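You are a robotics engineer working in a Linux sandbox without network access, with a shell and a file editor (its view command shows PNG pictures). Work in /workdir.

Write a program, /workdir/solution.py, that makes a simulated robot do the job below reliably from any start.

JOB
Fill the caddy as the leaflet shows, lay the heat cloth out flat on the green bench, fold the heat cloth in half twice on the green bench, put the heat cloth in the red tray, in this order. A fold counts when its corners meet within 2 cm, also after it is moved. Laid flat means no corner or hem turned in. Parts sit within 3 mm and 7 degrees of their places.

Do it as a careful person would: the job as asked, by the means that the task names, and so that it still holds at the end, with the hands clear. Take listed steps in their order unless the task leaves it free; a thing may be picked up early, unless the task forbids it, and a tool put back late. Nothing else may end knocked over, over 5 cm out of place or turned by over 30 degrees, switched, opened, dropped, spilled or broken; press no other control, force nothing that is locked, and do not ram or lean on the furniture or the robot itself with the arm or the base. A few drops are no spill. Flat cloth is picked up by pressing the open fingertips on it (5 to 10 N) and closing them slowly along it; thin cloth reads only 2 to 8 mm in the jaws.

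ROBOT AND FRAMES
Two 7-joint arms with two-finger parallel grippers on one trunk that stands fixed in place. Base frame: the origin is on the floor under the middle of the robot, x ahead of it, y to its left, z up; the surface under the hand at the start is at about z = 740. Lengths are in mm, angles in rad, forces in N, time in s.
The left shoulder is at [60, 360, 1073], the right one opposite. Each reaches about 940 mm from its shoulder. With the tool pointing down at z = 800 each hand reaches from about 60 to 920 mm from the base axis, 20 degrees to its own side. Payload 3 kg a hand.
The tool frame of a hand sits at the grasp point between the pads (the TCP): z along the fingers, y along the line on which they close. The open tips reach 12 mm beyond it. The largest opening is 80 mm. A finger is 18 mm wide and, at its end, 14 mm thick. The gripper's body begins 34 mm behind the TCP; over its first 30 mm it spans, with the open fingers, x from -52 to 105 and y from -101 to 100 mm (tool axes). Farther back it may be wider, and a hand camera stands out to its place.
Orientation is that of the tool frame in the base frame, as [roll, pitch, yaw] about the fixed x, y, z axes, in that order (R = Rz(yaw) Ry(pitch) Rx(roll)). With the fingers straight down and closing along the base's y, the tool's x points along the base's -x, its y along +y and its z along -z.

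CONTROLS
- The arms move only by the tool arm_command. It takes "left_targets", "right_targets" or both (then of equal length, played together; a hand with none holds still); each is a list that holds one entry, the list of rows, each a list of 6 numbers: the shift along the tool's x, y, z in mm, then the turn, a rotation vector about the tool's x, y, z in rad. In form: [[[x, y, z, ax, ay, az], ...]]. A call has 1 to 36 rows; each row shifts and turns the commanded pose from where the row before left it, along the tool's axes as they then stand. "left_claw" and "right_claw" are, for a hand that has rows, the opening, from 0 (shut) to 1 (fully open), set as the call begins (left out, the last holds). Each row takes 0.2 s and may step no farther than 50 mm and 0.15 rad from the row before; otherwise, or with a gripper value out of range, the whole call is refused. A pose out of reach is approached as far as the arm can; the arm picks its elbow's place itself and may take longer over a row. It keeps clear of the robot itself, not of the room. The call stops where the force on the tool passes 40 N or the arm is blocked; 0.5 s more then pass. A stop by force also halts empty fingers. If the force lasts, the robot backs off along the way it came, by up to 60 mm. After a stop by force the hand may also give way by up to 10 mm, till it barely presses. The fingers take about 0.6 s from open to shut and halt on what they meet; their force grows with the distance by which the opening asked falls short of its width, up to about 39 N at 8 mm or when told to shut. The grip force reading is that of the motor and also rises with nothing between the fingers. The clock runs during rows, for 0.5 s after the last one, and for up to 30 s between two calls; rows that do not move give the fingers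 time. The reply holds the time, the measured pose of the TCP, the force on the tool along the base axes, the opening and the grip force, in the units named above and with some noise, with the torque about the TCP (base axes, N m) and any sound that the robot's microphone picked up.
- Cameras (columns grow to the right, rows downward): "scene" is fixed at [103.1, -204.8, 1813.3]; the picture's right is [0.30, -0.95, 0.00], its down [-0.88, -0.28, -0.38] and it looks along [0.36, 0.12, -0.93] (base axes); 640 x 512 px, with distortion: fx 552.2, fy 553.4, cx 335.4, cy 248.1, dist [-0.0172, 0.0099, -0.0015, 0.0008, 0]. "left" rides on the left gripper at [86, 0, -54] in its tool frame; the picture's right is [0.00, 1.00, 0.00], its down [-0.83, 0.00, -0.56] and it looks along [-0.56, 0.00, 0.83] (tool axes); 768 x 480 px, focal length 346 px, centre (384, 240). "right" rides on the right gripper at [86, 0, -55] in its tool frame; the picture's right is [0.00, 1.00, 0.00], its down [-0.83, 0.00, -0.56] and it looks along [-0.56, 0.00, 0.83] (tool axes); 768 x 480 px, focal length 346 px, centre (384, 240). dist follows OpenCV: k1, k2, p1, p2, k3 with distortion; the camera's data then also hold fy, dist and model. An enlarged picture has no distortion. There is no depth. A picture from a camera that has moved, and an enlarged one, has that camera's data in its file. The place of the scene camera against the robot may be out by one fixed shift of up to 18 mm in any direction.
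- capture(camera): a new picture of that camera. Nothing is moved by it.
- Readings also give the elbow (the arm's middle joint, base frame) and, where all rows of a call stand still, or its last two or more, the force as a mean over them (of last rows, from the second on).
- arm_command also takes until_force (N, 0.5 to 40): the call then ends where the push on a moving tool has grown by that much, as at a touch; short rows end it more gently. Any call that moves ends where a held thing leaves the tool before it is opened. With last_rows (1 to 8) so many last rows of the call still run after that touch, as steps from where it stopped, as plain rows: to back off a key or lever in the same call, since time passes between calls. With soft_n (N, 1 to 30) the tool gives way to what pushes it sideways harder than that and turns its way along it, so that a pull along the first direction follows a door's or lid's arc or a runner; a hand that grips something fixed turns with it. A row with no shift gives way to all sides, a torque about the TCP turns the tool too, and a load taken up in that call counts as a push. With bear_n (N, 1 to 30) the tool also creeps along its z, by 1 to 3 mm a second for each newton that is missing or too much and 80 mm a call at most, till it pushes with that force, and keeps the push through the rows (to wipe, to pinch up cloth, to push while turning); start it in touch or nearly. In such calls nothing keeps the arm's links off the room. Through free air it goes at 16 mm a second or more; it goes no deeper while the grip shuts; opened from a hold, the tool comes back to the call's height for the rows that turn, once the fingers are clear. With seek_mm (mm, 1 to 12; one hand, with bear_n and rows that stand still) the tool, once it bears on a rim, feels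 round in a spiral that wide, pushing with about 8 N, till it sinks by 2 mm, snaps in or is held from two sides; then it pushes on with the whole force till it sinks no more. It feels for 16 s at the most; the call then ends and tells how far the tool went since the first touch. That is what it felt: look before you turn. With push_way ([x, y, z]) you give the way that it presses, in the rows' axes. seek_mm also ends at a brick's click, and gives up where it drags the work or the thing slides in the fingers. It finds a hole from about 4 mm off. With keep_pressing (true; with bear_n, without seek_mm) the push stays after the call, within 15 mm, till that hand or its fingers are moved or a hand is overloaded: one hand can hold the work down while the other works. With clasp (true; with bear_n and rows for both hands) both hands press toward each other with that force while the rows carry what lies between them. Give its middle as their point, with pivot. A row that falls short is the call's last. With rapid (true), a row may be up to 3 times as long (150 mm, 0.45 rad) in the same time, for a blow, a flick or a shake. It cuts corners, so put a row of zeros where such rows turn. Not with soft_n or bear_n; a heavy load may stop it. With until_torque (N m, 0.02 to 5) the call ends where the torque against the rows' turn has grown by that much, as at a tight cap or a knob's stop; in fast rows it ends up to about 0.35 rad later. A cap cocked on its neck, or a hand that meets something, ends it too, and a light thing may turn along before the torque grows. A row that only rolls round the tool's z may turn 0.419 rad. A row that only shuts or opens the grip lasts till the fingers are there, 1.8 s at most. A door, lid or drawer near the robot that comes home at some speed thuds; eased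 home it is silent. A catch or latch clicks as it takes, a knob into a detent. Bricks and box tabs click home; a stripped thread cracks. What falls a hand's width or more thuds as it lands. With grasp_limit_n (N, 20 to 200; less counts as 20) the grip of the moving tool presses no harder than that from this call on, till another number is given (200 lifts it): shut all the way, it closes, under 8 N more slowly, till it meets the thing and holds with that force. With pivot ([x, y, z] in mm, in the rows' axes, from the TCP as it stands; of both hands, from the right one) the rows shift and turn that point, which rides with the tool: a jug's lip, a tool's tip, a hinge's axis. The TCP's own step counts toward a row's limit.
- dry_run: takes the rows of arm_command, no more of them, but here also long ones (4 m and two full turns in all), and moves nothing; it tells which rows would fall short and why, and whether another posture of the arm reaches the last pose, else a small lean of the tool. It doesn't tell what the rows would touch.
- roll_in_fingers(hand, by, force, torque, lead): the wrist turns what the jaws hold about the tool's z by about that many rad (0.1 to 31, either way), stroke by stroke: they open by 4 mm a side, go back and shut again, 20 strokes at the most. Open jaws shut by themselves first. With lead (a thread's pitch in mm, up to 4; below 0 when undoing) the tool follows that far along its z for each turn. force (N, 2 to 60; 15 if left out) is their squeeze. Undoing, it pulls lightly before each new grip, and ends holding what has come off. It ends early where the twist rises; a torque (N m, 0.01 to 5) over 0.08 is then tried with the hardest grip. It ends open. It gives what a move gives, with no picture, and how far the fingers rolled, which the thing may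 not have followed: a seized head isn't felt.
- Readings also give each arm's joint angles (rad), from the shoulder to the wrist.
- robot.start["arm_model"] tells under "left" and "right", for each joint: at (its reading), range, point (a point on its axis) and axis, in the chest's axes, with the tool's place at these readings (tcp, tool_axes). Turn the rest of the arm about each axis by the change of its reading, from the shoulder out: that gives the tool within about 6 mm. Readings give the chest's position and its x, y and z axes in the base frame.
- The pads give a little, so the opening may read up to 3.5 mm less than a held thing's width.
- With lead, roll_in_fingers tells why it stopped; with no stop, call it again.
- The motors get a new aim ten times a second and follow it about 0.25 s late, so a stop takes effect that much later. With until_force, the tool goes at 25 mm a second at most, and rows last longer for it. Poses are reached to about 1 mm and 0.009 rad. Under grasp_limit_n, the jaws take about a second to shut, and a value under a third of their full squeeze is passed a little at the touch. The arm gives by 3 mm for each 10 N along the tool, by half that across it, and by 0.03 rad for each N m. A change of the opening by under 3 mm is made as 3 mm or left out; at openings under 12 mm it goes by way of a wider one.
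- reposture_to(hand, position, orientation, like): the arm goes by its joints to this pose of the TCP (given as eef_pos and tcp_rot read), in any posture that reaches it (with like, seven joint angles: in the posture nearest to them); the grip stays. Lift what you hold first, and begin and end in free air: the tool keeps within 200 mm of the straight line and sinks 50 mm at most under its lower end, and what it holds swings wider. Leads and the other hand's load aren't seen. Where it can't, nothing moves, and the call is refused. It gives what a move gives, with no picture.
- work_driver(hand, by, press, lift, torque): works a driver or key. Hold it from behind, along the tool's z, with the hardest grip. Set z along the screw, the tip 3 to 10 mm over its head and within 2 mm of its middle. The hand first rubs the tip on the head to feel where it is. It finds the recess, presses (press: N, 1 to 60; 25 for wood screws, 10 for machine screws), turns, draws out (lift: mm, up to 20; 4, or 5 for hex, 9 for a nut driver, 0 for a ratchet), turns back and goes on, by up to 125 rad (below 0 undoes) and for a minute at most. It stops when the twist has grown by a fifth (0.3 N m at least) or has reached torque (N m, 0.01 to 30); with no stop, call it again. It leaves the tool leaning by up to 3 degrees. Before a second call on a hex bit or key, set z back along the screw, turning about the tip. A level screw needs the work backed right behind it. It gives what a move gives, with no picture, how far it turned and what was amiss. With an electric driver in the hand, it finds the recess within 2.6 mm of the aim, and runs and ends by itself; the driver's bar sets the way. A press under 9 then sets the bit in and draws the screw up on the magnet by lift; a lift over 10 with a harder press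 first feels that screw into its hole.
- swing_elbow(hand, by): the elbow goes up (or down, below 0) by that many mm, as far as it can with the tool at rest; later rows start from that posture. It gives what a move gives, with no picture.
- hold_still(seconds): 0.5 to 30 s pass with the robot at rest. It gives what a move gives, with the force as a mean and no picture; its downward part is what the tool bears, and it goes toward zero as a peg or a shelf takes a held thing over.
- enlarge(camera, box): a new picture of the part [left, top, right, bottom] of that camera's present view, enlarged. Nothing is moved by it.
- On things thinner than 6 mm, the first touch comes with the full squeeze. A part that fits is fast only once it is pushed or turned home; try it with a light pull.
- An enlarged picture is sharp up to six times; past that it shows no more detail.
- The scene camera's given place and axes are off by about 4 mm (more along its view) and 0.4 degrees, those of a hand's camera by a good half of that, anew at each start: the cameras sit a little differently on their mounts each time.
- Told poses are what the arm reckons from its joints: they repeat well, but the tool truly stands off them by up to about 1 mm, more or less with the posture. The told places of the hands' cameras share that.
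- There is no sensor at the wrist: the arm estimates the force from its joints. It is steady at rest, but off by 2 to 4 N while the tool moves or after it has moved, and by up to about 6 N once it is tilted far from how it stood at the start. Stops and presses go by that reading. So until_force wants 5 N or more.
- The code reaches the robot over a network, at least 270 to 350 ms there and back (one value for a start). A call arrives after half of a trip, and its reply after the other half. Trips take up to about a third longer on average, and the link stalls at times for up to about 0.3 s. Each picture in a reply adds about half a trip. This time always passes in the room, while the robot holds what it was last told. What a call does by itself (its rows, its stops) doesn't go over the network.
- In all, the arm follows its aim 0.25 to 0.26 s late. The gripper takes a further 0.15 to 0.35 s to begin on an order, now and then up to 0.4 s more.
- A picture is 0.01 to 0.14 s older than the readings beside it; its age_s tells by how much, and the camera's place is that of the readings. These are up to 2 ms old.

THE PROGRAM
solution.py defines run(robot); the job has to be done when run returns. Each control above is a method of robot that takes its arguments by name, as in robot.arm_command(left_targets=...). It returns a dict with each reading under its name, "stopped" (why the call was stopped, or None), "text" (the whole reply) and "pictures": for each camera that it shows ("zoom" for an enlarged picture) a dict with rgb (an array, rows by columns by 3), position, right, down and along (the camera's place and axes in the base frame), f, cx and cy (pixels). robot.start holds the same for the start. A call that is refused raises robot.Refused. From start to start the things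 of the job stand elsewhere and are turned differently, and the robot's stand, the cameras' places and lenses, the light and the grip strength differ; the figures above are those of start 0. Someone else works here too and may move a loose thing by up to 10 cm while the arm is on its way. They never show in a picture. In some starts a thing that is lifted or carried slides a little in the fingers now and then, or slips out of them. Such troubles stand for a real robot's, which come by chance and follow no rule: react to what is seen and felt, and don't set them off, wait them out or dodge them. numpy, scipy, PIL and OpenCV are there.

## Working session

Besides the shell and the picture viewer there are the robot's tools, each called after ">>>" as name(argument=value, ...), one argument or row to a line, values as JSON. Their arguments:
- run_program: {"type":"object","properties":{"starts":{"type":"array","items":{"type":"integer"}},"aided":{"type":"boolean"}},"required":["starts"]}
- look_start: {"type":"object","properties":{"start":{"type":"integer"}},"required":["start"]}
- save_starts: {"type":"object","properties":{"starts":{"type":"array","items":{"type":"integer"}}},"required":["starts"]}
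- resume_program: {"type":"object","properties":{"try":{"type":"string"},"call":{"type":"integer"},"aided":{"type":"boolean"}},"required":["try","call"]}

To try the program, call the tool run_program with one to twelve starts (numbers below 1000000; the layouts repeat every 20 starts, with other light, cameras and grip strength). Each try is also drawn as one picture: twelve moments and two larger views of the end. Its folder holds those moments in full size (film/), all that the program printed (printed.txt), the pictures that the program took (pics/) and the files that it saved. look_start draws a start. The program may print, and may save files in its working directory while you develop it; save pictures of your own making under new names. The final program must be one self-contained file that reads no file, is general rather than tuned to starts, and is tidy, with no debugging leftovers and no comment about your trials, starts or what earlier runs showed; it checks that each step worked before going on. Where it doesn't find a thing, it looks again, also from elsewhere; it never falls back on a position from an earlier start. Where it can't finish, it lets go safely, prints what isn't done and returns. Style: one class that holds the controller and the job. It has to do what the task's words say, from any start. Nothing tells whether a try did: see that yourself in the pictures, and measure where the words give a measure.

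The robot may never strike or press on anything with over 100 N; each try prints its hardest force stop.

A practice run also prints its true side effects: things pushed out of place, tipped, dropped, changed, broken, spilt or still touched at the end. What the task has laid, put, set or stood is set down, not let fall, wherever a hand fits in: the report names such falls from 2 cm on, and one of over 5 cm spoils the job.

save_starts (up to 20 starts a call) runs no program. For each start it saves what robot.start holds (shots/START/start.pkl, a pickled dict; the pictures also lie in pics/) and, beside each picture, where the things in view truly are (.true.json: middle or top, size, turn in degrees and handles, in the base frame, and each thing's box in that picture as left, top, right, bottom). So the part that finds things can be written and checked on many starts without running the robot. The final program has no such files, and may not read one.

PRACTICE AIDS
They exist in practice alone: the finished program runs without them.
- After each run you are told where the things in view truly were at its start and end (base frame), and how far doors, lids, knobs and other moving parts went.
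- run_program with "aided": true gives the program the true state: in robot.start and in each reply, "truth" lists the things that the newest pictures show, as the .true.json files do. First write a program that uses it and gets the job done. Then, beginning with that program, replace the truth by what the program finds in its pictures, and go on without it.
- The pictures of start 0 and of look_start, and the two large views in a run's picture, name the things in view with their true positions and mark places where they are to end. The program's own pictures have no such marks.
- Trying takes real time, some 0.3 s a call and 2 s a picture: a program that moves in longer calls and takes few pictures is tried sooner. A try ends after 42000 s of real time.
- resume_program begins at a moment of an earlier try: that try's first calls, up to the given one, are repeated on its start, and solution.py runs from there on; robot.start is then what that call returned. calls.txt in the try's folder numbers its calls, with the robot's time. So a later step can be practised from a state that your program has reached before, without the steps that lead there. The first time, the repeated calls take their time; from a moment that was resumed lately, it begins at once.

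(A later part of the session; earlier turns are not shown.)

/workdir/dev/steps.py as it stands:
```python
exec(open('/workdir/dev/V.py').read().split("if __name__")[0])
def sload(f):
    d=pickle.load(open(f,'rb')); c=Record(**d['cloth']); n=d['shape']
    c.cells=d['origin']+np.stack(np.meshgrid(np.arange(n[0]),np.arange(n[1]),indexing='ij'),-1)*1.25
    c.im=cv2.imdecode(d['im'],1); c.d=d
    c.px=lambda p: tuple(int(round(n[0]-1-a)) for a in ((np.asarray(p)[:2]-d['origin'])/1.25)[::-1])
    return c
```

```bash
cd /workdir && ls runs | tail -30; cat dev/Q.py; cat dev/lab_base.py; cat dev/run_lab2.py
```

```text
088_start119
088_start120
088_start121
088_start124
088_start126
088_start127
088_start128
088_start129
088_start130
088_start131
088_start132
089_start133
089_start134
089_start135
089_start136
089_start137
089_start138
089_start139
089_start140
089_start141
089_start142
089_start143
089_start144
090_start116
091_start116
092_start116
093_start116
094_start116
095_start116
096_start116
# Q.py GLOB: labelled corner offsets of halves and quarters
import sys; exec(open('/workdir/dev/steps.py').read())
for d in sorted(glob.glob('/workdir/runs/'+sys.argv[1])):
    lower=lab=None
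    for f in sorted(glob.glob(d+'/steps/*.pkl')):
        c=sload(f); p=c.d['plan']; T=c.d['truth']
        if not T or p is None: continue
        C=np.array(T['own_corners']); n=int(f[-6:-4]); nm=d.split('/')[-1]
        if hasattr(p,'twist'):
            pi=list(p.pinches.values())[0]; u=heading(pi.along); v=-across(u)*np.sign(p.twist)   # v: toward the bottom half
            R=np.c_[(C[:,:2]-pi.place)@u+19,(C[:,:2]-pi.place)@v,C[:,2]-741]
            b=np.flatnonzero(R[:,1]>0); t=np.flatnonzero(R[:,1]<0)
            if len(b)!=2: lab=None; continue
            ib=b[R[b,2].argmin()]; it=[k for k in t if (k-ib)%2][0]
            if R[ib,2]+R[it,2]>R[:,2].sum()/2: ib=b[b!=ib][0]; it=t[t!=it][0]
            lab=dict(OB=b[b!=ib][0],IB=ib,IT=it,OT=t[t!=it][0])
            print(nm,n,'HALF   ',{k:tuple(R[i].round().astype(int).tolist()) for k,i in lab.items()})
        elif hasattr(p,'grip') and lab:
            q=fit_quadrangle(c.outline); i=norm(q-C[:,:2].mean(0)).argmax(); o=q[i]; a,b=unit(q[i-1]-o),unit(q[i-3]-o)
            u=-heading(list(p.pinches.values())[0].along-90); v=a if abs(a@u)<abs(b@u) else b; v=across(u)*np.sign(across(u)@v)
            R=np.c_[(C[:,:2]-o)@u,(C[:,:2]-o)@v,C[:,2]-741]
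            print(nm,n,'QUARTER',{k:tuple(R[i].round().astype(int).tolist()) for k,i in lab.items()}, max(norm(x-y) for x,y in combinations(C,2)).round())
def C4(job):
    t = [t for t in job.robot.capture(camera='scene')['truth'] if 'own_corners' in t]
    return np.array(t[0]['own_corners'])
class Lab:
    def __init__(s, job):
        s.job = job; s.c = c = C4(job); a, b = (c[0] + c[3])[:2] / 2, (c[1] + c[2])[:2] / 2
        s.u = unit(b - a); s.v = across(s.u); s.mid = (c[2] + c[3])[:2] / 2
        job.note('start', s.uv(c))
    def uv(s, c): return np.c_[(c[:, :2] - s.mid) @ s.u, (c[:, :2] - s.mid) @ s.v, c[:, 2] - 741][[0, 3, 1, 2]].round().astype(int).tolist()
    def P(s, h, v, z=0, u=0, pitch=0, roll=0, turn=0):
        place = s.mid + s.v * v + s.u * u
        return pose_with(FINGERTIP, at(place, BENCH + z + 9 * abs(np.sin(np.radians(pitch)))), tool_pose(place, 0, bearing(s.u) + OUTWARD[h] + turn, pitch, roll))
    def state(s, tag, hand='right', half=75):
        j = s.job
        j.note(tag, [(j.pose(h)[2].round(1), j.width(h)) for h in SHOULDERS], s.uv(C4(j)), 'view', j.nv + 1)
        j.look(hand, at(j.pose(hand), min(j.pose(hand)[2] - 10, BENCH + 10) if j.pose(hand)[2] < 830 else j.pose(hand)[2] - 30), half)
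    def drag(s, h, d, F=5):
        j = s.job; j.grip([h], None, rows=3, bear_n=F)
        j.move({h: j.pose(h) + np.r_[s.v * d, 0, 0, 0, 0]}, step=3, rest=2, bear_n=F)
    def pinch(s, h, pose, to, F=7, high=6, show=False):
        j = s.job; j.touch({h: pose}, {h: high}); j.grip([h], None, rows=3, bear_n=F); pressed = {h: j.pose(h)}
        if show: s.state('pressed ')
        j.grip([h], to, rows=2, bear_n=F)
        if show: s.state('arched')
        j.shut_on_ridge(pressed)
    def rel(s, tag):
        j = s.job; c = C4(j); m, a, _ = j.line()
        j.note(tag, [j.width(h) for h in SHOULDERS], np.c_[turned(c[:, :2] - m, -a), c[:, 2] - 741][[0, 3, 2, 1]].astype(int).tolist(), max(round(float(norm(a - b))) for a, b in combinations(c, 2)))
    def scoop(s, h, pose, inward, F=6, stages=(33, 26, 19), show=False, share=1.0):
        j = s.job; j.touch({h: pose}, {h: 6}); j.grip([h], None, rows=3, bear_n=F); p = j.pose(h); w = j.width(h)
        if show: s.state('pressed %s' % j.pose(h)[3:].round(1))
        for o in stages:
            p = p + np.r_[inward * (w - o) / 2 * share, 0, 0, 0, 0]; w = o
            j.move({h: raised(p, j.pose(h)[2])}, step=2, opening=o, rest=1, bear_n=F)
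        if show: s.state('arched')
        j.shut_on_ridge({h: p})
    def lay(s, poses, place=(530., -90, -30), show=True):
        j = s.job; paths = folding_paths(Record(poses=poses), np.array(place), 3.5)
        for first, last, step, rest in ((0, 1, 15, 0), (1, 3, 30, 4), (3, 5, 35, 0), (5, 7, 18, 0)):
            j.move({hand: path[first:last] for hand, path in paths.items()}, step=step, rest=rest)
            if last in (3, 7): s.rel('hang' if last == 3 else 'laid')
            if last in (3, 7) and show: s.state('', half=110)
        return paths
    def rel1(s, tag, h, a):
        j = s.job; c = C4(j); m = j.pose(h)
        j.note(tag, j.width(h), m[2].round(), np.c_[turned(c[:, :2] - m[:2], -a), c[:, 2] - 741][[0, 3, 2, 1]].astype(int).tolist(), max(round(float(norm(a - b))) for a, b in combinations(c, 2)))
    def watch(s, target, half=170):
        j = s.job; j.note('side view', j.nv + 1); j.look('right', np.array(target, float), half)
    def top(s):
        j = s.job; c = C4(j); cl = j.see_cloth(np.array([500., -80])); j.note('top view', j.nv)
        q = fit_quadrangle(cl.outline); j.note('sides', norm(np.roll(q, -1, 0) - q), j.truth())
def run(robot):
    guarded(restore(robot, '043'), lambda job: exp(job, Lab(job)))
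def frame(job, tag, hand, yaw=None):
    c = C4(job); p = job.pose(hand); yaw = p[3] if yaw is None else yaw
    job.note(tag, p.round(), [job.width(h) for h in SHOULDERS], np.c_[turned(c[:, :2] - p[:2], -yaw), c[:, 2] - p[2]][[0, 3, 1, 2]].round().astype(int).tolist())
    return c
def aim(job, hand, eye, target, half=200, go=True):
    d = np.array(target, float) - eye; pitch = -56 - np.degrees(np.arctan2(d[2], norm(d[:2])))
    pose = pose_with(job.cameras[hand].offset, np.array(eye, float), tool_pose((0, 0), 0, bearing(d), pitch))
    if go: job.move({hand: pose}, rest=2, step=30)
    job.look(hand, np.array(target, float), half)
def variant(job):
    lines = open('/workdir/dev/variants.txt').read().strip().split('\n'); open('/workdir/dev/variants.txt', 'w').write('\n'.join(lines[1:]))
    job.note('VARIANT', lines[0]); return Record(**eval('dict(' + lines[0] + ')'))
def stack(job, tag, angle, twist, order):
    """corners: toward crease 2, toward spine, z"""
    c = C4(job)[order]; d = max(norm(a - b) for a, b in combinations(c, 2)); z = c[:, 2] - 741; c = c[:, :2] - c[1, :2]
    job.note(tag, 'crease', (c @ heading(angle + twist)).round().astype(int), 'spine', (c @ heading(angle - twist)).round().astype(int), 'z', z.astype(int), round(d), [job.width(h) for h in SHOULDERS])
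def loop_view(job, M, along, hand='right'):
    eye = at(M - along * 130, BENCH + 45); d = at(M, BENCH + 8) - eye
    pose = pose_with(job.cameras[hand].offset, eye, tool_pose((0, 0), 0, bearing(d), -56 - np.degrees(np.arctan2(d[2], norm(d[:2])))))
    job.reach(hand, pose, 950, 80); job.look(hand, at(M, BENCH + 10), 32); job.note('view', job.nv); job.rise([hand])
def fold2(job, path, hand, twist, order, angle=133.9, bend=True):
    for first, last, step, rest in ((None, 2, 15, 0), (2, 4, 25, 4), (4, 6, 35, 0), (6, 8, 18, 0)):
        job.move({hand: path[first:last]}, step=step, rest=rest)
        if last in (4, 8): stack(job, 'fold', angle, twist, order)
    if bend: job.move({hand: path[8:]}, step=4, rest=3); job.release([hand], 18); stack(job, 'laid', angle, twist, order)
def C4(job):
    t = [t for t in job.robot.capture(camera='scene')['truth'] if 'own_corners' in t]
    return np.array(t[0]['own_corners'])
class Lab:
    def __init__(s, job):
        s.job = job; s.c = c = C4(job); a, b = (c[0] + c[3])[:2] / 2, (c[1] + c[2])[:2] / 2
        s.u = unit(b - a); s.v = across(s.u); s.mid = (c[2] + c[3])[:2] / 2
        job.note('start', s.uv(c))
    def uv(s, c): return np.c_[(c[:, :2] - s.mid) @ s.u, (c[:, :2] - s.mid) @ s.v, c[:, 2] - 741][[0, 3, 1, 2]].round().astype(int).tolist()
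    def P(s, h, v, z=0, u=0, pitch=0, roll=0, turn=0):
        place = s.mid + s.v * v + s.u * u
        return pose_with(FINGERTIP, at(place, BENCH + z + 9 * abs(np.sin(np.radians(pitch)))), tool_pose(place, 0, bearing(s.u) + OUTWARD[h] + turn, pitch, roll))
    def state(s, tag, hand='right', half=75):
        j = s.job
        j.note(tag, [(j.pose(h)[2].round(1), j.width(h)) for h in SHOULDERS], s.uv(C4(j)), 'view', j.nv + 1)
        j.look(hand, at(j.pose(hand), min(j.pose(hand)[2] - 10, BENCH + 10) if j.pose(hand)[2] < 830 else j.pose(hand)[2] - 30), half)
    def drag(s, h, d, F=5):
        j = s.job; j.grip([h], None, rows=3, bear_n=F)
        j.move({h: j.pose(h) + np.r_[s.v * d, 0, 0, 0, 0]}, step=3, rest=2, bear_n=F)
    def pinch(s, h, pose, to, F=7, high=6, show=False):
        j = s.job; j.touch({h: pose}, {h: high}); j.grip([h], None, rows=3, bear_n=F); pressed = {h: j.pose(h)}
        if show: s.state('pressed ')
        j.grip([h], to, rows=2, bear_n=F)
        if show: s.state('arched')
        j.shut_on_ridge(pressed)
    def rel(s, tag):
        j = s.job; c = C4(j); m, a, _ = j.line()
        j.note(tag, [j.width(h) for h in SHOULDERS], np.c_[turned(c[:, :2] - m, -a), c[:, 2] - 741][[0, 3, 2, 1]].astype(int).tolist(), max(round(float(norm(a - b))) for a, b in combinations(c, 2)))
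    def scoop(s, h, pose, inward, F=6, stages=(33, 26, 19), show=False, share=1.0):
        j = s.job; j.touch({h: pose}, {h: 6}); j.grip([h], None, rows=3, bear_n=F); p = j.pose(h); w = j.width(h)
        if show: s.state('pressed %s' % j.pose(h)[3:].round(1))
        for o in stages:
            p = p + np.r_[inward * (w - o) / 2 * share, 0, 0, 0, 0]; w = o
            j.move({h: raised(p, j.pose(h)[2])}, step=2, opening=o, rest=1, bear_n=F)
        if show: s.state('arched')
        j.shut_on_ridge({h: p})
    def lay(s, poses, place=(530., -90, -30), show=True):
        j = s.job; paths = folding_paths(Record(poses=poses), np.array(place), 3.5)
        for first, last, step, rest in ((0, 1, 15, 0), (1, 3, 30, 4), (3, 5, 35, 0), (5, 7, 18, 0)):
            j.move({hand: path[first:last] for hand, path in paths.items()}, step=step, rest=rest)
            if last in (3, 7): s.rel('hang' if last == 3 else 'laid')
            if last in (3, 7) and show: s.state('', half=110)
        return paths
    def rel1(s, tag, h, a):
        j = s.job; c = C4(j); m = j.pose(h)
        j.note(tag, j.width(h), m[2].round(), np.c_[turned(c[:, :2] - m[:2], -a), c[:, 2] - 741][[0, 3, 2, 1]].astype(int).tolist(), max(round(float(norm(a - b))) for a, b in combinations(c, 2)))
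    def watch(s, target, half=170):
        j = s.job; j.note('side view', j.nv + 1); j.look('right', np.array(target, float), half)
    def top(s):
        j = s.job; c = C4(j); cl = j.see_cloth(np.array([500., -80])); j.note('top view', j.nv)
        q = fit_quadrangle(cl.outline); j.note('sides', norm(np.roll(q, -1, 0) - q), j.truth())
def run(robot):
    guarded(restore(robot, '043'), lambda job: exp(job, Lab(job)))
def frame(job, tag, hand, yaw=None):
    c = C4(job); p = job.pose(hand); yaw = p[3] if yaw is None else yaw
    job.note(tag, p.round(), [job.width(h) for h in SHOULDERS], np.c_[turned(c[:, :2] - p[:2], -yaw), c[:, 2] - p[2]][[0, 3, 1, 2]].round().astype(int).tolist())
    return c
def aim(job, hand, eye, target, half=200, go=True):
    d = np.array(target, float) - eye; pitch = -56 - np.degrees(np.arctan2(d[2], norm(d[:2])))
    pose = pose_with(job.cameras[hand].offset, np.array(eye, float), tool_pose((0, 0), 0, bearing(d), pitch))
    if go: job.move({hand: pose}, rest=2, step=30)
    job.look(hand, np.array(target, float), half)
def variant(job):
    lines = open('/workdir/dev/variants.txt').read().strip().split('\n'); open('/workdir/dev/variants.txt', 'w').write('\n'.join(lines[1:]))
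    job.note('VARIANT', lines[0]); return Record(**eval('dict(' + lines[0] + ')'))
def stack(job, tag, angle, twist, order):
    """corners: toward crease 2, toward spine, z"""
    c = C4(job)[order]; d = max(norm(a - b) for a, b in combinations(c, 2)); z = c[:, 2] - 741; c = c[:, :2] - c[1, :2]
    job.note(tag, 'crease', (c @ heading(angle + twist)).round().astype(int), 'spine', (c @ heading(angle - twist)).round().astype(int), 'z', z.astype(int), round(d), [job.width(h) for h in SHOULDERS])
def loop_view(job, M, along, hand='right'):
    eye = at(M - along * 130, BENCH + 45); d = at(M, BENCH + 8) - eye
    pose = pose_with(job.cameras[hand].offset, eye, tool_pose((0, 0), 0, bearing(d), -56 - np.degrees(np.arctan2(d[2], norm(d[:2])))))
    job.reach(hand, pose, 950, 80); job.look(hand, at(M, BENCH + 10), 32); job.note('view', job.nv); job.rise([hand])
def fold2(job, path, hand, twist, order, angle=133.9, bend=True):
    for first, last, step, rest in ((None, 2, 15, 0), (2, 4, 25, 4), (4, 6, 35, 0), (6, 8, 18, 0)):
        job.move({hand: path[first:last]}, step=step, rest=rest)
        if last in (4, 8): stack(job, 'fold', angle, twist, order)
    if bend: job.move({hand: path[8:]}, step=4, rest=3); job.release([hand], 18); stack(job, 'laid', angle, twist, order)
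def exp(job, L):
    V = variant(job); job.missed = []
    inward = -L.v; middle = L.mid + L.v * 159.3; lead = bearing(-L.u); order = [0, 3, 2, 1]
    plan = job.approach(quartering_plans(middle - inward * (17 - V.inset), inward, lead, [np.array([490, -50, 133.9])], job.obstacles()))
    hand, = plan.poses; path = plan.paths[hand]; tw = plan.twist
    job.note(hand, plan.poses[hand], job.pinch(plan.poses, {hand: 10}, 7), job.width(hand))
    fold2(job, path, hand, tw, order)
    n, s = heading(133.9 + tw), heading(133.9 - tw); c = C4(job)[3, :2]; M = c + n * 165
    loop_view(job, M, s)
    for back in (130, 95, 60, 25):
        pose = pose_with(FINGERTIP, at(M + s * back - n * 6, BENCH + 4.5), tool_pose((0, 0), 0, bearing(s) + V.yaw))
        if back == 130: job.reach('right', raised(pose, 830), 900, 0)
        job.move({'right': pose + (0, 0, 30, 0, 0, 0)}, step=15); job.move({'right': pose}, step=4, rest=2); f = job.force('right')[2]
        job.move({'right': pose + (0, 0, 30, 0, 0, 0)}, step=15); stack(job, f'pressed {f}', 133.9, tw, order)
    loop_view(job, M, s)
    job.reach('right', raised(path[-1], 830), 900, 36); job.move({'right': path[-1] + (0, 0, 2, 0, 0, 0)}, step=8); job.grip(['right'], 0, rows=5); job.note('regrip', job.width('right'))
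    job.move({'right': path[-1] + (0, 0, 120, 0, 0, 0)}, step=15)
    fold2(job, np.vstack([path[2], path[2], path[2:]]), hand, tw, order)
    loop_view(job, C4(job)[3, :2] + n * 165, s)
```

```bash
cd /workdir && for s in 135 136 142 144 138 143; do echo == $s; grep -E "halve to|ironed|FOLDED|quarter to|quartered|ATTEMPT" -A0 runs/089_start$s/log.txt | cut -c1-260 | head -12; grep -A3 "quarter to" runs/089_start$s/log.txt | grep pinch | cut -c1-150 | head -3; done
```

```text
== 135
[388] ATTEMPT 0
--
[619] halve to [490.   -70.     5.22] [-333.32  343.4 ]
--
[653] ironed [((755.0), ([-3.3,  1.5,  4.2])), ((755.0), ([-0.8, -1.3,  5. ]))] ('', [10, 10])
--
[674] FOLDED 330.0 [167.44 167.86 335.67 339.75] [4.   5.81 2.35 3.98] [4.0, 5.0, 7.0, 12.0] ('', [10, 10])
--
[690] quarter to [530. -50. -75.] lead 95.91 right [561.18 -63.48 754.53 185.91 -22.     0.  ] [ 547.93 -137.39  758.53   60.    -22.      0.  ]
--
[730] quartered ([[0, 0, 0], [12, 5, 5], [-15, 4, 1], [-10, 1, 0]], [27])
--
[702] pinch [('right', (756.6), 4.1, 21.6)]
== 136
[397] ATTEMPT 0
--
[774] halve to [490.   -70.   185.97] [328.66 334.79]
--
[808] ironed [((755.5), ([0.7, 0.7, 4.3])), ((754.7), ([1.5, 1.7, 1.9]))] ('', [3, 5])
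--
[828] FOLDED 330.0 [165.35 167.56 332.03 337.79] [1.75 2.   1.85 2.32] [8.0, 7.0, 6.0, 5.0] ('', [3, 5])
--
[844] quarter to [630. -90. -75.] lead 96.12 right [421.2  -79.83 754.53 186.12  22.     0.  ] [ 658.17 -174.65  758.53  -30.     22.      0.  ]
--
[890] quartered ([[0, 0, 0], [-5, -2, 3], [-17, -1, 5], [-16, -12, 1]], [20])
--
[858] pinch [('right', (757.7), 4.0, 30.4)]
== 142
[295] ATTEMPT 0
--
[534] halve to [530.    10.   182.96] [ 331.13 -334.54]
--
[567] ironed [((754.9), ([-0.4,  0.6, -0.2])), ((755.1), ([ 1. , -1. ,  3.4]))] ('', [5, 8])
--
[588] FOLDED 330.0 [168.55 170.07 334.62 337.31] [1.1  2.24 3.35 3.35] [10.0, 6.0, 6.0, 3.0] ('', [6, 7])
--
[601] quarter to [590.  10. -75.] lead -86.98 left [459.91   5.05 754.53   3.02 -22.     0.  ] [607.93 -77.39 758.53  60.   -22.     0.  ]
--
[638] quartered ([[0, 0, 0], [4, -7, 0], [21, -7, 0], [13, 1, 7]], [22])
--
[613] pinch [('left', (756.6), 3.1, 39.0)]
== 144
[312] ATTEMPT 0
--
[778] halve to [ 570.   -150.      0.26] [-328.67  332.01]
--
[811] ironed [((754.5), ([ 1.1, -0.6,  1.9])), ((755.1), ([-1.1, -0.4,  4. ]))] ('', [5, 5])
--
[832] FOLDED 330.0 [167.21 167.66 333.82 339.5 ] [3.93 2.76 0.82 5.17] [5.0, 6.0, 3.0, 9.0] ('', [5, 5])
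--
[847] quarter to [ 630. -130.  -75.] lead 91.12 right [ 636.63 -147.4   754.53  181.12  -22.      0.  ] [ 647.93 -217.39  758.53   60.    -22.      0.  ]
--
[886] quartered ([[0, 0, 0], [14, 23, 2], [-9, 23, 4], [-8, 20, 0]], [27])
--
[859] pinch [('right', (757.2), 3.8, 23.6)]
== 138
[408] ATTEMPT 0
--
[707] halve to [510.   -70.   198.95] [ 333.42 -341.67]
--
[774] ironed [((754.9), ([0.8, 0.9, 4.2])), ((754.1), ([1.1, 1.2, 3. ]))] ('', [28, 47])
--
[796] FOLDED 330.0 [160.74 188.52 330.7  366.14] [ 2.06  7.44 10.75 33.39] [12.0, 10.0, 6.0, 6.0] ('', [28, 47])
--
[874] ATTEMPT 1
--
[1086] halve to [510.   -70.   194.73] [ 333.63 -332.55]
--
[1166] pinch [('right', (757.6), 3.2, 42.2)]
== 143
[350] ATTEMPT 0
--
[1260] halve to [490.   -10.    -1.76] [-334.51 -335.56]
--
[1295] ironed [((755.0), ([-0.6,  0.1,  2.9])), ((755.2), ([1.2, 0. , 5.1]))] ('', [12, 13])
--
[1316] FOLDED 330.0 [167.69 169.02 334.25 339.11] [4.27 2.56 1.08 5.86] [12.0, 8.0, 11.0, 12.0] ('', [12, 13])
--
[1331] quarter to [510. -50. -75.] lead -92.23 right [557.97 -12.53 754.53 177.77 -22.     0.  ] [ 538.17 -134.65  758.53  150.    -22.      0.  ]
--
[1367] quartered ([[0, 0, 0], [-23, 29, 15], [-18, 37, 2], [-16, 36, 1]], [41])
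--
[1343] pinch [('right', (757.6), 3.4, 44.0)]
```

```bash
cd /workdir && python dev/Q.py '08[89]_*' 2>&1 | cut -c1-200; cat dev/steps.py dev/G.py; sed -n 62,90p dev/hooks.py
```

```text
088_start119 7 HALF    {'OB': (169, 160, 11), 'IB': (164, 167, 0), 'IT': (152, -165, 2), 'OT': (154, -174, 0)}
088_start119 15 HALF    {'OB': (165, 164, 12), 'IB': (167, 160, 1), 'IT': (149, -177, 0), 'OT': (166, -162, 4)}
088_start119 32 HALF    {'OB': (164, 168, 12), 'IB': (158, 169, 9), 'IT': (165, -168, 0), 'OT': (169, -167, 0)}
088_start120 12 HALF    {'OB': (161, 167, 5), 'IB': (90, 145, 0), 'IT': (150, -175, 2), 'OT': (153, -161, 16)}
088_start121 7 HALF    {'OB': (165, 169, 4), 'IB': (165, 162, 0), 'IT': (157, -176, 0), 'OT': (163, -165, 1)}
088_start121 9 QUARTER {'OB': (162, 154, 0), 'IB': (174, 150, 0), 'IT': (184, 149, 0), 'OT': (174, 156, 3)} 22.0
088_start124 8 HALF    {'OB': (158, 156, 0), 'IB': (163, 177, 0), 'IT': (173, -159, 0), 'OT': (125, -180, 2)}
088_start124 26 HALF    {'OB': (166, 166, 6), 'IB': (159, 165, 0), 'IT': (153, -170, 0), 'OT': (163, -170, 0)}
088_start126 9 HALF    {'OB': (165, 173, 1), 'IB': (161, 165, 0), 'IT': (162, -162, 3), 'OT': (169, -163, 6)}
088_start126 11 QUARTER {'OB': (164, 157, 0), 'IB': (172, 156, 1), 'IT': (177, 149, 5), 'OT': (170, 161, 7)} 16.0
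088_start128 20 HALF    {'OB': (161, 167, 16), 'IB': (162, 170, 0), 'IT': (145, -150, 0), 'OT': (163, -164, 2)}
088_start128 22 QUARTER {'OB': (158, 111, 0), 'IB': (179, 137, 4), 'IT': (159, 132, 3), 'OT': (163, 158, 6)} 48.0
088_start129 24 HALF    {'OB': (160, 169, 19), 'IB': (160, 167, 12), 'IT': (164, -170, 2), 'OT': (157, -162, 22)}
088_start129 26 QUARTER {'OB': (157, 162, 1), 'IB': (175, 153, 0), 'IT': (181, 152, 7), 'OT': (173, 148, 27)} 33.0
088_start130 47 HALF    {'OB': (163, 166, 10), 'IB': (160, 167, 4), 'IT': (159, -170, 2), 'OT': (164, -169, 11)}
088_start132 10 HALF    {'OB': (166, 170, 7), 'IB': (162, 167, 0), 'IT': (161, -169, 0), 'OT': (166, -162, 0)}
088_start132 12 QUARTER {'OB': (164, 160, 0), 'IB': (173, 161, 0), 'IT': (181, 152, 2), 'OT': (165, 160, 3)} 19.0
089_start135 7 HALF    {'OB': (167, 176, 3), 'IB': (160, 170, 1), 'IT': (165, -164, 0), 'OT': (167, -155, 2)}
089_start136 10 HALF    {'OB': (168, 173, 1), 'IB': (165, 174, 0), 'IT': (163, -160, 0), 'OT': (167, -162, 2)}
089_start138 15 HALF    {'OB': (166, 158, 9), 'IB': (164, 167, 0), 'IT': (125, -148, 0), 'OT': (163, -175, 0)}
089_start138 19 QUARTER {'OB': (150, 161, 0), 'IB': (172, 163, 0), 'IT': (162, 142, 2), 'OT': (165, 171, 17)} 33.0
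089_start141 15 HALF    {'OB': (170, 171, 1), 'IB': (167, 168, 0), 'IT': (165, -168, 0), 'OT': (169, -165, 0)}
089_start142 7 HALF    {'OB': (169, 164, 0), 'IB': (163, 161, 0), 'IT': (164, -172, 0), 'OT': (170, -171, 1)}
089_start142 11 QUARTER {'OB': (168, 159, 0), 'IB': (182, 149, 0), 'IT': (187, 152, 1), 'OT': (171, 163, 7)} 20.0
089_start143 18 HALF    {'OB': (166, 171, 13), 'IB': (164, 170, 0), 'IT': (162, -167, 0), 'OT': (163, -164, 12)}
089_start144 11 HALF    {'OB': (164, 172, 1), 'IB': (160, 170, 0), 'IT': (167, -166, 4), 'OT': (168, -161, 3)}
089_start144 15 QUARTER {'OB': (164, 141, 0), 'IB': (180, 153, 0), 'IT': (181, 155, 4), 'OT': (161, 169, 2)} 28.0
exec(open('/workdir/dev/V.py').read().split("if __name__")[0])
def sload(f):
    d=pickle.load(open(f,'rb')); c=Record(**d['cloth']); n=d['shape']
    c.cells=d['origin']+np.stack(np.meshgrid(np.arange(n[0]),np.arange(n[1]),indexing='ij'),-1)*1.25
    c.im=cv2.imdecode(d['im'],1); c.d=d
    c.px=lambda p: tuple(int(round(n[0]-1-a)) for a in ((np.asarray(p)[:2]-d['origin'])/1.25)[::-1])
    return c
# G.py W C run:start:a-b ... -> cropped montage of steps
import sys; exec(open('/workdir/dev/steps.py').read())
W,C=int(sys.argv[1]),int(sys.argv[2]); ims=[]
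for a in sys.argv[3:]:
    r,s,n=a.split(':'); d=sorted(glob.glob(f'/workdir/runs/{r}_start{s}'))[-1]
    ns=[k for p in n.split(',') for k in (range(int(p.split('-')[0]),int(p.split('-')[1])+1) if '-' in p else [int(p)])]
    for k in ns:
        f=f'{d}/steps/{k:02d}.png'
        if not os.path.exists(f): ims.append(np.zeros((W,W,3))); continue
        im=cv2.imread(f)[...,::-1]; c=sload(f[:-3]+'pkl'); m=(c.outline.min(0)+c.outline.max(0))/2; x,y=c.px(m); h=int(os.environ.get('H',170))
        top=im[:26,:].copy(); im=np.pad(im,((200,200),(200,200),(0,0)))[y+200-h:y+200+h,x+200-h:x+200+h].copy()
        msk=(top.min(-1)>245)[:,:2*h]; im[:26][:,:msk.shape[1]][msk]=255
        cv2.putText(im,s,(4,2*h-6),0,0.7,(255,255,0),2); ims.append(im)
sheet(ims,C,W)
    cv2.putText(im, f"{self.ns} t{self.readings['t']:.0f} {cloth.share:.2f} {tag}", (4, 20), 0, 0.7, (255, 255, 255), 2)
    cv2.imwrite(f'steps/{self.ns:02d}.png', im[..., ::-1])
    self.note('STEP', self.ns, truth and np.round(truth[0]['own_corners']).tolist(), plan and {h: (p.round(), round(plan.pinches[h].opening)) for h, p in plan.poses.items()})
Job.show = _show
def save_state(job): pickle.dump({k: v for k, v in vars(job).items() if k not in ('robot', 'readings')}, open('state.pkl', 'wb'))
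def restore(robot, src):
    job = Job(Spy(robot)); n = os.getcwd().split('start')[-1]
    vars(job).update(pickle.load(open(f'/workdir/runs/{src}_start{n}/state.pkl', 'rb'))); job.nv = job.ns = 0; job.parking['right'][1] = max(job.tray[1] - 60, -480)
    return job
def guarded(job, f):
    try: f(job)
    except Unfinished as e: job.note('UNFINISHED', e)
    except Exception: job.note(traceback.format_exc()); print('CRASH')
    job.note('end')
def corners_now(job):
    job.robot.capture(camera='left')
    t = [t for t in job.robot.last_truth if 'own_corners' in t]
    return np.array(t[0]['own_corners']) if t else None
_trace('grip', lambda s, r, a: (s.readings['stopped'], [(h, s.pose(h)[:3], s.force(h), s.width(h)) for h in a[0]]) if s.readings['stopped'] else None)
def _truth(self):
    t = [t for t in (self.robot.capture(camera='scene').get('truth') or []) if 'own_corners' in t] if self.robot.start.get('truth') else []
    if not t: return None
    c = np.array(t[0]['own_corners']); d = sorted(round(float(norm(a - b))) for a, b in combinations(c, 2))
    if d[-1] < 120 or d[1] < 60: return (c - c[0] * (1, 1, 0) - (0, 0, 741)).astype(int).tolist() if d[-1] < 120 else '', d[-1:] if d[-1] < 120 else d[:2]
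    return c.astype(int).tolist(), d
Job.truth = _truth
```

```bash
cd /workdir && H=200 python dev/G.py 250 7 089:133:1-7 089:134:1-7 089:135:1-7 089:136:1-7 089:138:1-7 089:139:1-7
```

```text
(no output)
```

View /workdir/v/m.png

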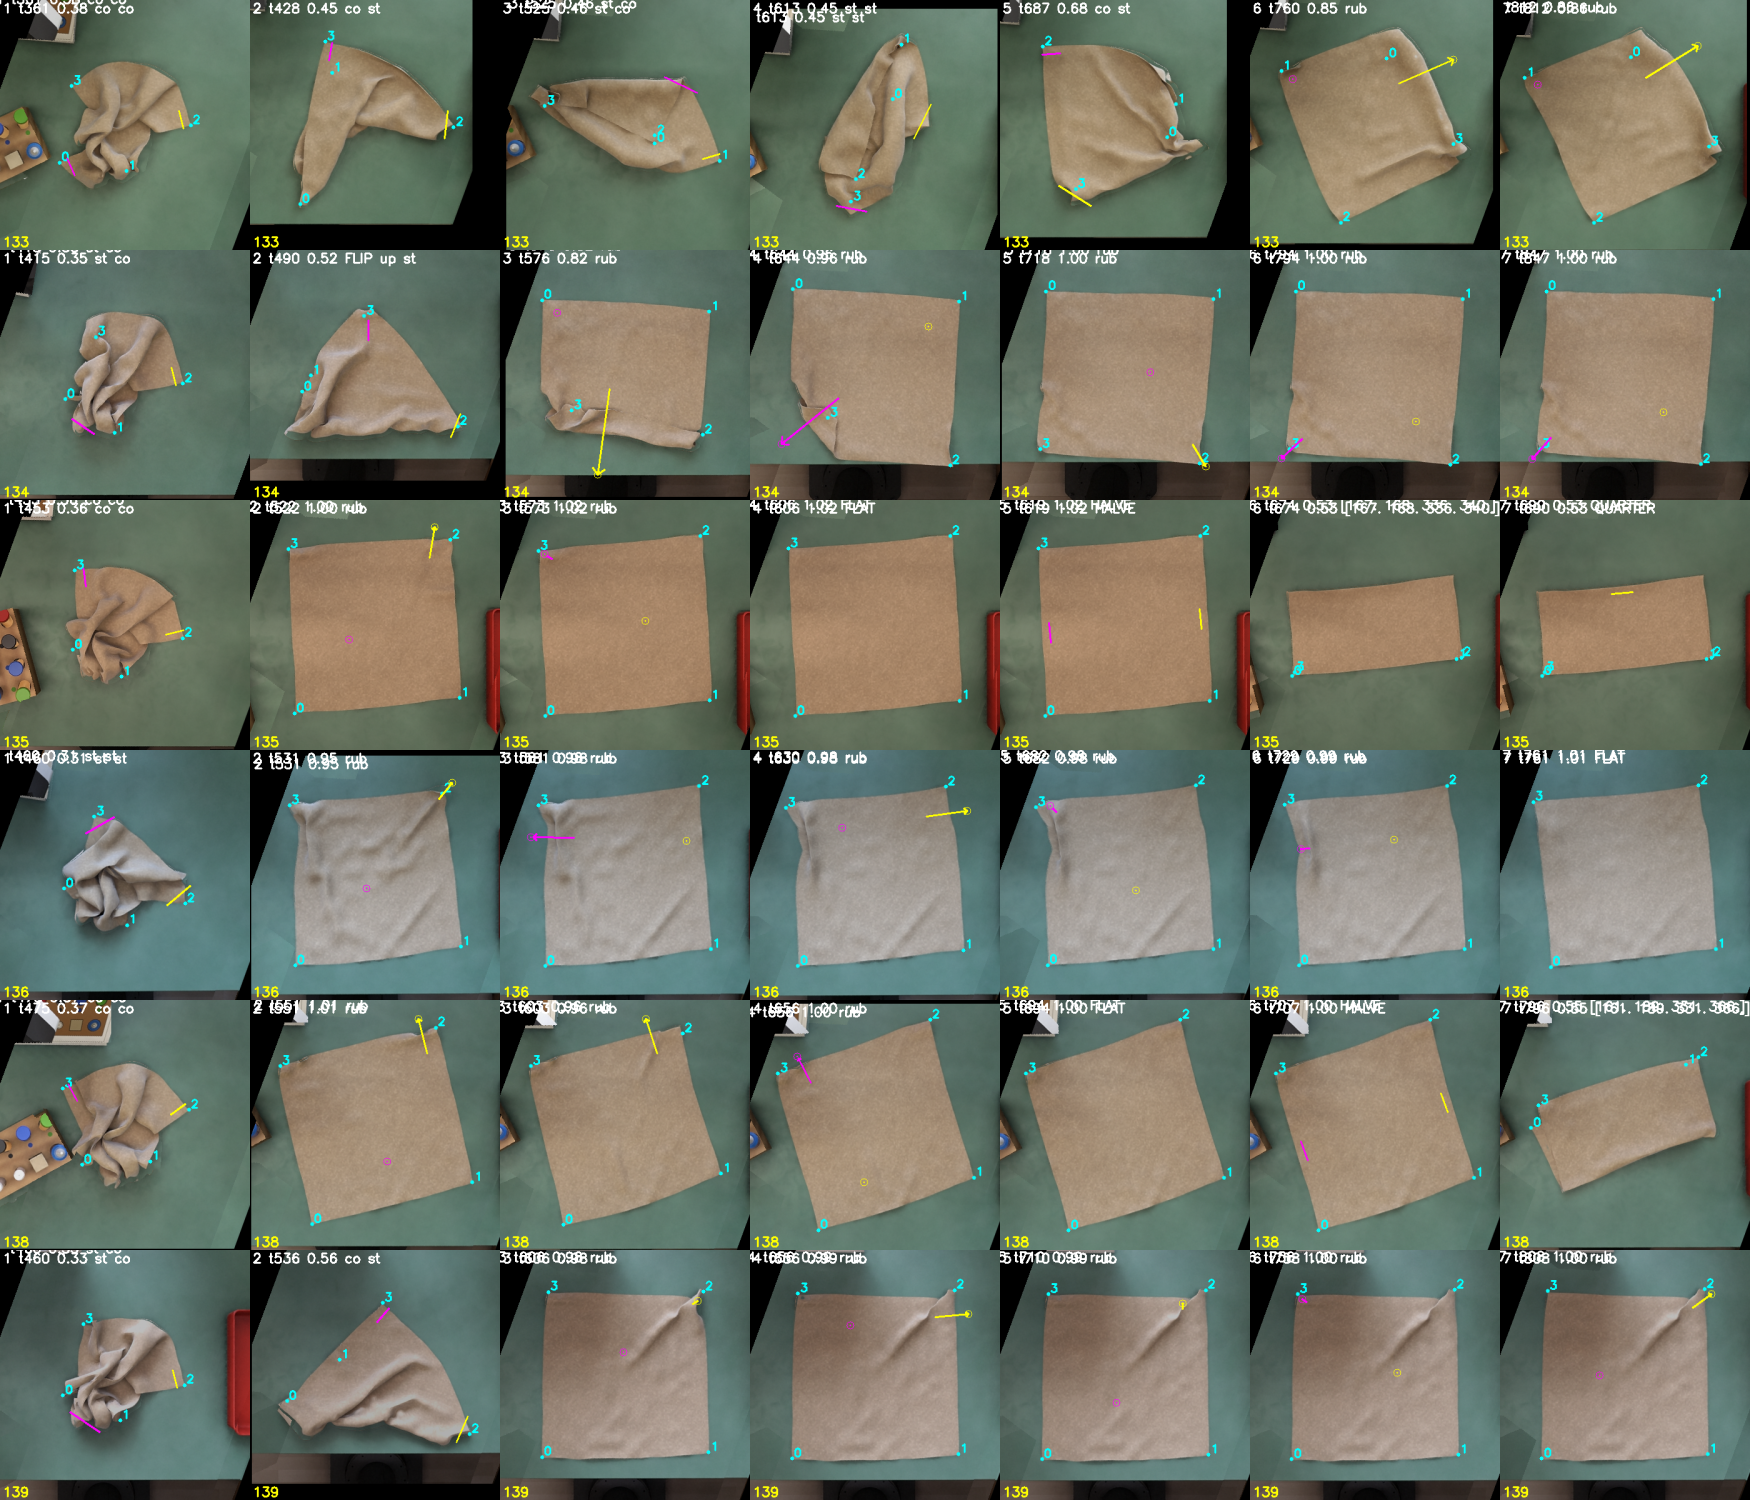

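```bash
cd /workdir && H=135 python dev/G.py 290 6 088:118:1 088:119:1 088:120:1 088:121:1 088:124:1 088:126:1 088:127:1 088:128:1 088:129:1 088:130:1 088:131:1 088:132:1 089:138:1 089:139:1 089:140:1 089:141:1 089:144:1 089:133:1 089:134:1 089:135:1 089:136:1 089:142:1 089:143:1 043:113:1 043:114:1 043:115:1 043:116:1 043:117:1 043:122:1 043:125:1
```

```text
(no output)
```

View /workdir/v/m.png

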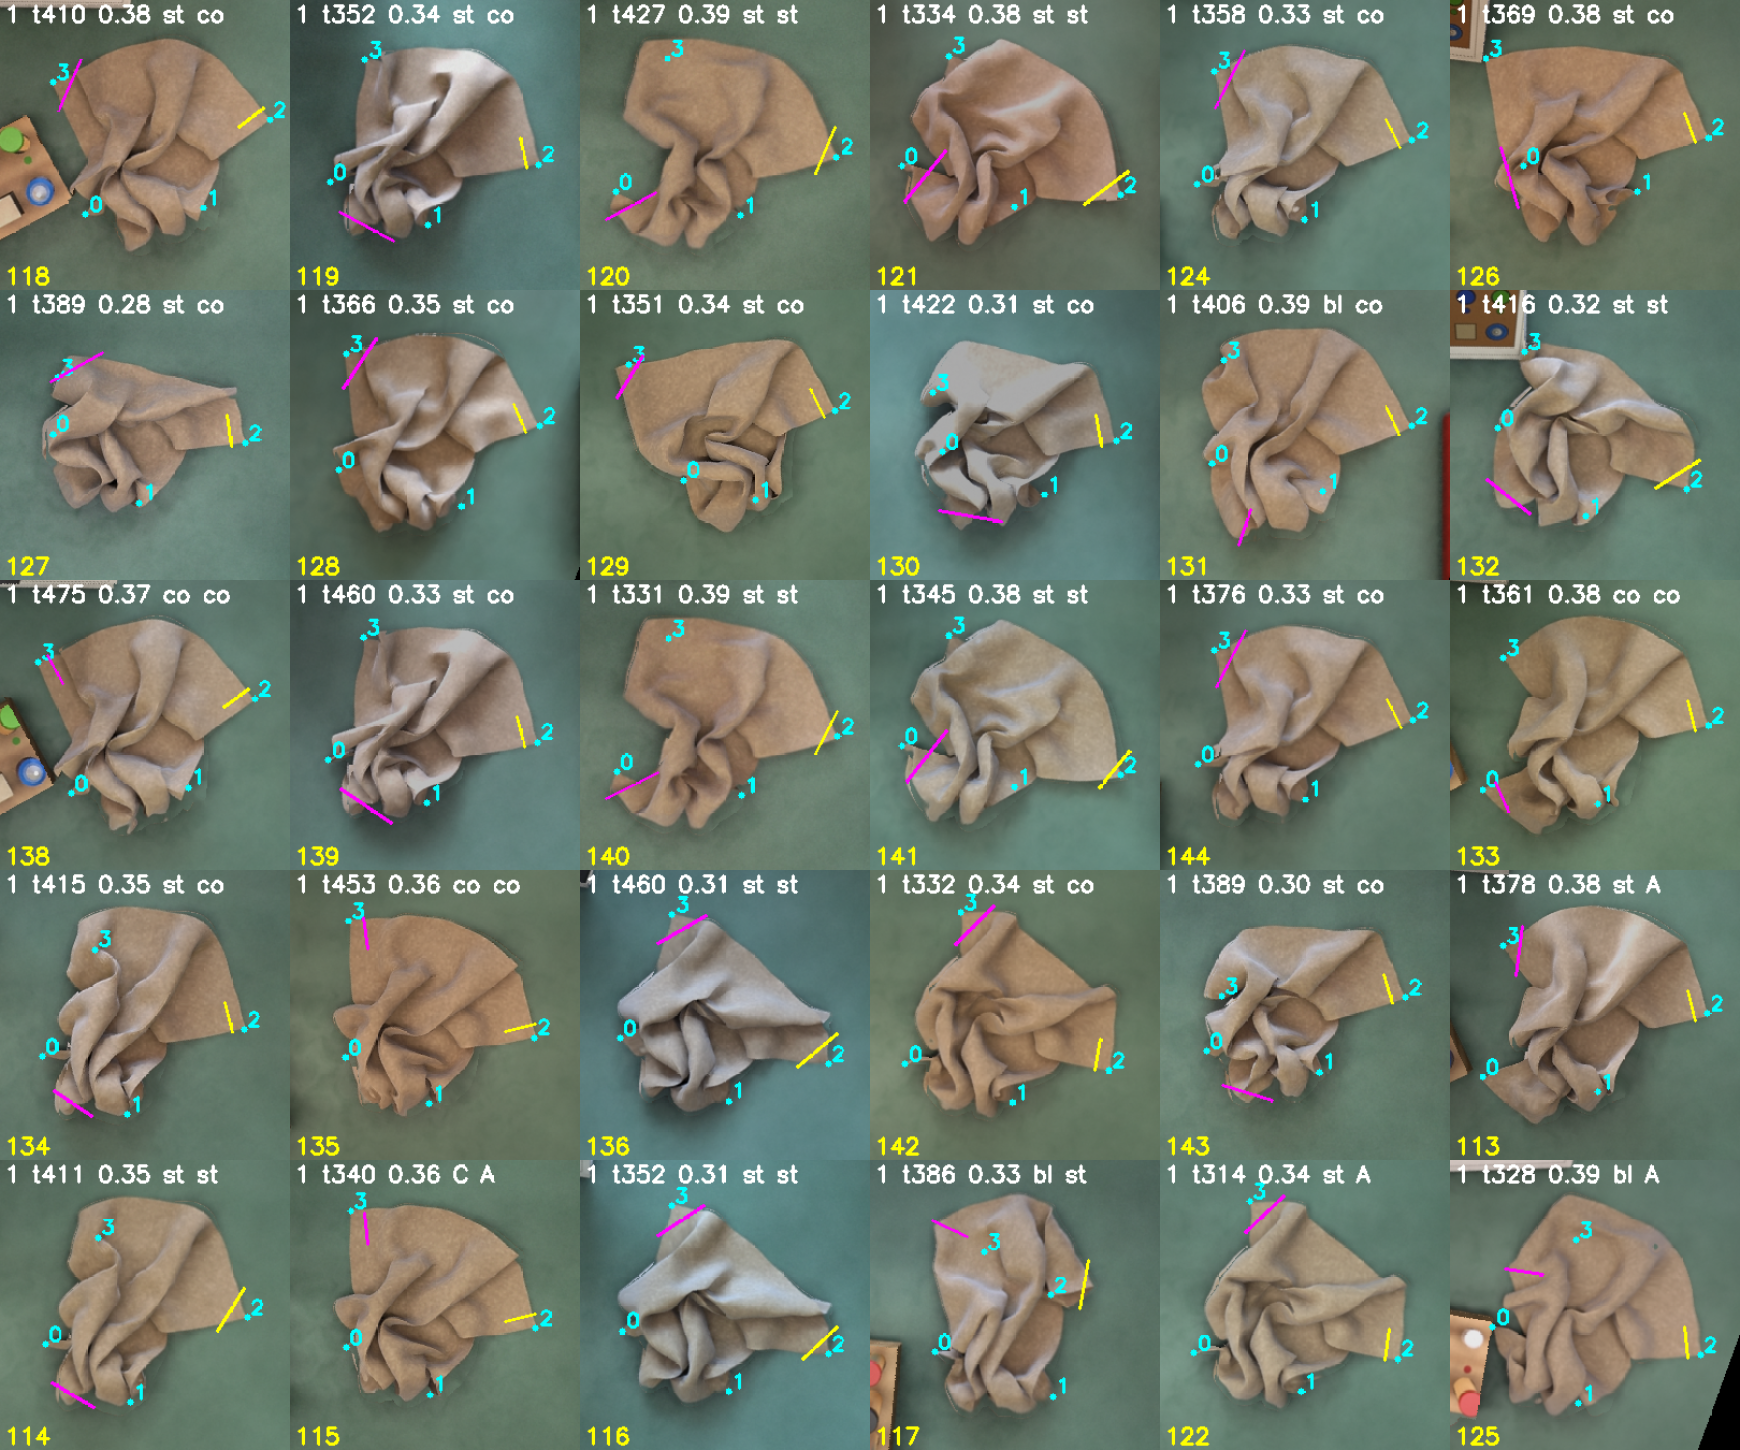

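```bash
cd /workdir && head -30 runs/089_start135/calls.txt | cut -c1-160; wc -l runs/089_start135/calls.txt; ls -la --time-style=full-iso runs/089_start135/steps | head -30; ls -la --time-style=full-iso runs/089_start135/views | sed -n '4p;14p;24p;34p;44p'
```

```text
1 1.2 s hold_still
2 1.6 s capture
3 2.1 s capture
4 5.1 s arm_command
5 8.6 s arm_command
6 8.9 s capture
7 11.9 s arm_command
8 12.2 s capture
9 15.3 s arm_command
10 15.7 s capture
11 18.1 s arm_command
12 18.4 s capture
13 21.2 s arm_command
14 21.6 s capture
15 24.4 s arm_command
16 24.7 s capture
17 30.0 s arm_command
18 30.3 s enlarge
19 33.0 s arm_command
20 33.3 s enlarge
21 37.5 s arm_command
22 37.8 s enlarge
23 41.9 s arm_command
24 42.2 s enlarge
25 55.3 s dry_run
26 58.4 s arm_command
27 58.7 s enlarge
28 60.0 s arm_command
29 61.8 s arm_command
30 63.3 s arm_command
525 runs/089_start135/calls.txt
total 17180
drwxr-xr-x 2 agent agent   4096 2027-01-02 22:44:24.573817197 +0000 .
drwxr-xr-x 6 agent agent   4096 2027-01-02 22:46:22.887997303 +0000 ..
-rw-r--r-- 1 agent agent 909573 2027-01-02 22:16:59.550485425 +0000 01.pkl
-rw-r--r-- 1 agent agent 186156 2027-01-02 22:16:59.552497266 +0000 01.png
-rw-r--r-- 1 agent agent 913976 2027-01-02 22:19:27.658309980 +0000 02.pkl
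-rw-r--r-- 1 agent agent 197136 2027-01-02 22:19:27.660281851 +0000 02.png
-rw-r--r-- 1 agent agent 912996 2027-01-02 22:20:34.274128677 +0000 03.pkl
-rw-r--r-- 1 agent agent 195735 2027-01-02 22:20:34.276226049 +0000 03.png
-rw-r--r-- 1 agent agent 911105 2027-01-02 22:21:17.111148507 +0000 04.pkl
-rw-r--r-- 1 agent agent 193804 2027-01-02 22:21:17.112902368 +0000 04.png
-rw-r--r-- 1 agent agent 912918 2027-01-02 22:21:24.223418054 +0000 05.pkl
-rw-r--r-- 1 agent agent 194542 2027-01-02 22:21:24.225472365 +0000 05.png
-rw-r--r-- 1 agent agent 905053 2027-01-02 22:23:12.076135136 +0000 06.pkl
-rw-r--r-- 1 agent agent 175010 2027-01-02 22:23:12.080063029 +0000 06.png
-rw-r--r-- 1 agent agent 906084 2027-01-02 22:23:20.137876132 +0000 07.pkl
-rw-r--r-- 1 agent agent 174475 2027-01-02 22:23:20.140225424 +0000 07.png
-rw-r--r-- 1 agent agent 902473 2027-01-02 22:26:03.843945886 +0000 08.pkl
-rw-r--r-- 1 agent agent 174240 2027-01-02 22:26:03.863945887 +0000 08.png
-rw-r--r-- 1 agent agent 902473 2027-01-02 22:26:04.815928819 +0000 09.pkl
-rw-r--r-- 1 agent agent 174237 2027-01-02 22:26:04.819945927 +0000 09.png
-rw-r--r-- 1 agent agent 902779 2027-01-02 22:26:37.002442761 +0000 10.pkl
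-rw-r--r-- 1 agent agent 173916 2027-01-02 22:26:37.004376922 +0000 10.png
-rw-r--r-- 1 agent agent 905235 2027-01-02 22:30:33.092113005 +0000 11.pkl
-rw-r--r-- 1 agent agent 178855 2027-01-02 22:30:33.093707196 +0000 11.png
-rw-r--r-- 1 agent agent 908839 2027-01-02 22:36:54.588388822 +0000 12.pkl
-rw-r--r-- 1 agent agent 182510 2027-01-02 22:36:54.590138253 +0000 12.png
-rw-r--r-- 1 agent agent 908233 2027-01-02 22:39:09.218932147 +0000 13.pkl
-rw-r--r-- 1 agent agent 177348 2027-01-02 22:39:09.220873239 +0000 13.png
-rw-r--r-- 1 agent agent 914511 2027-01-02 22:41:45.247985593 +0000 14.pkl
-rw-r--r-- 1 agent agent 482839 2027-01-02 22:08:27.878819359 +0000 001.pkl
-rw-r--r-- 1 agent agent 425359 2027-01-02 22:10:16.286328938 +0000 011.pkl
-rw-r--r-- 1 agent agent 392139 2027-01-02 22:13:33.621176473 +0000 021.pkl
-rw-r--r-- 1 agent agent 500953 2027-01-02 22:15:43.689912685 +0000 031.pkl
-rw-r--r-- 1 agent agent 449564 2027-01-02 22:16:44.275496980 +0000 041.pkl
```

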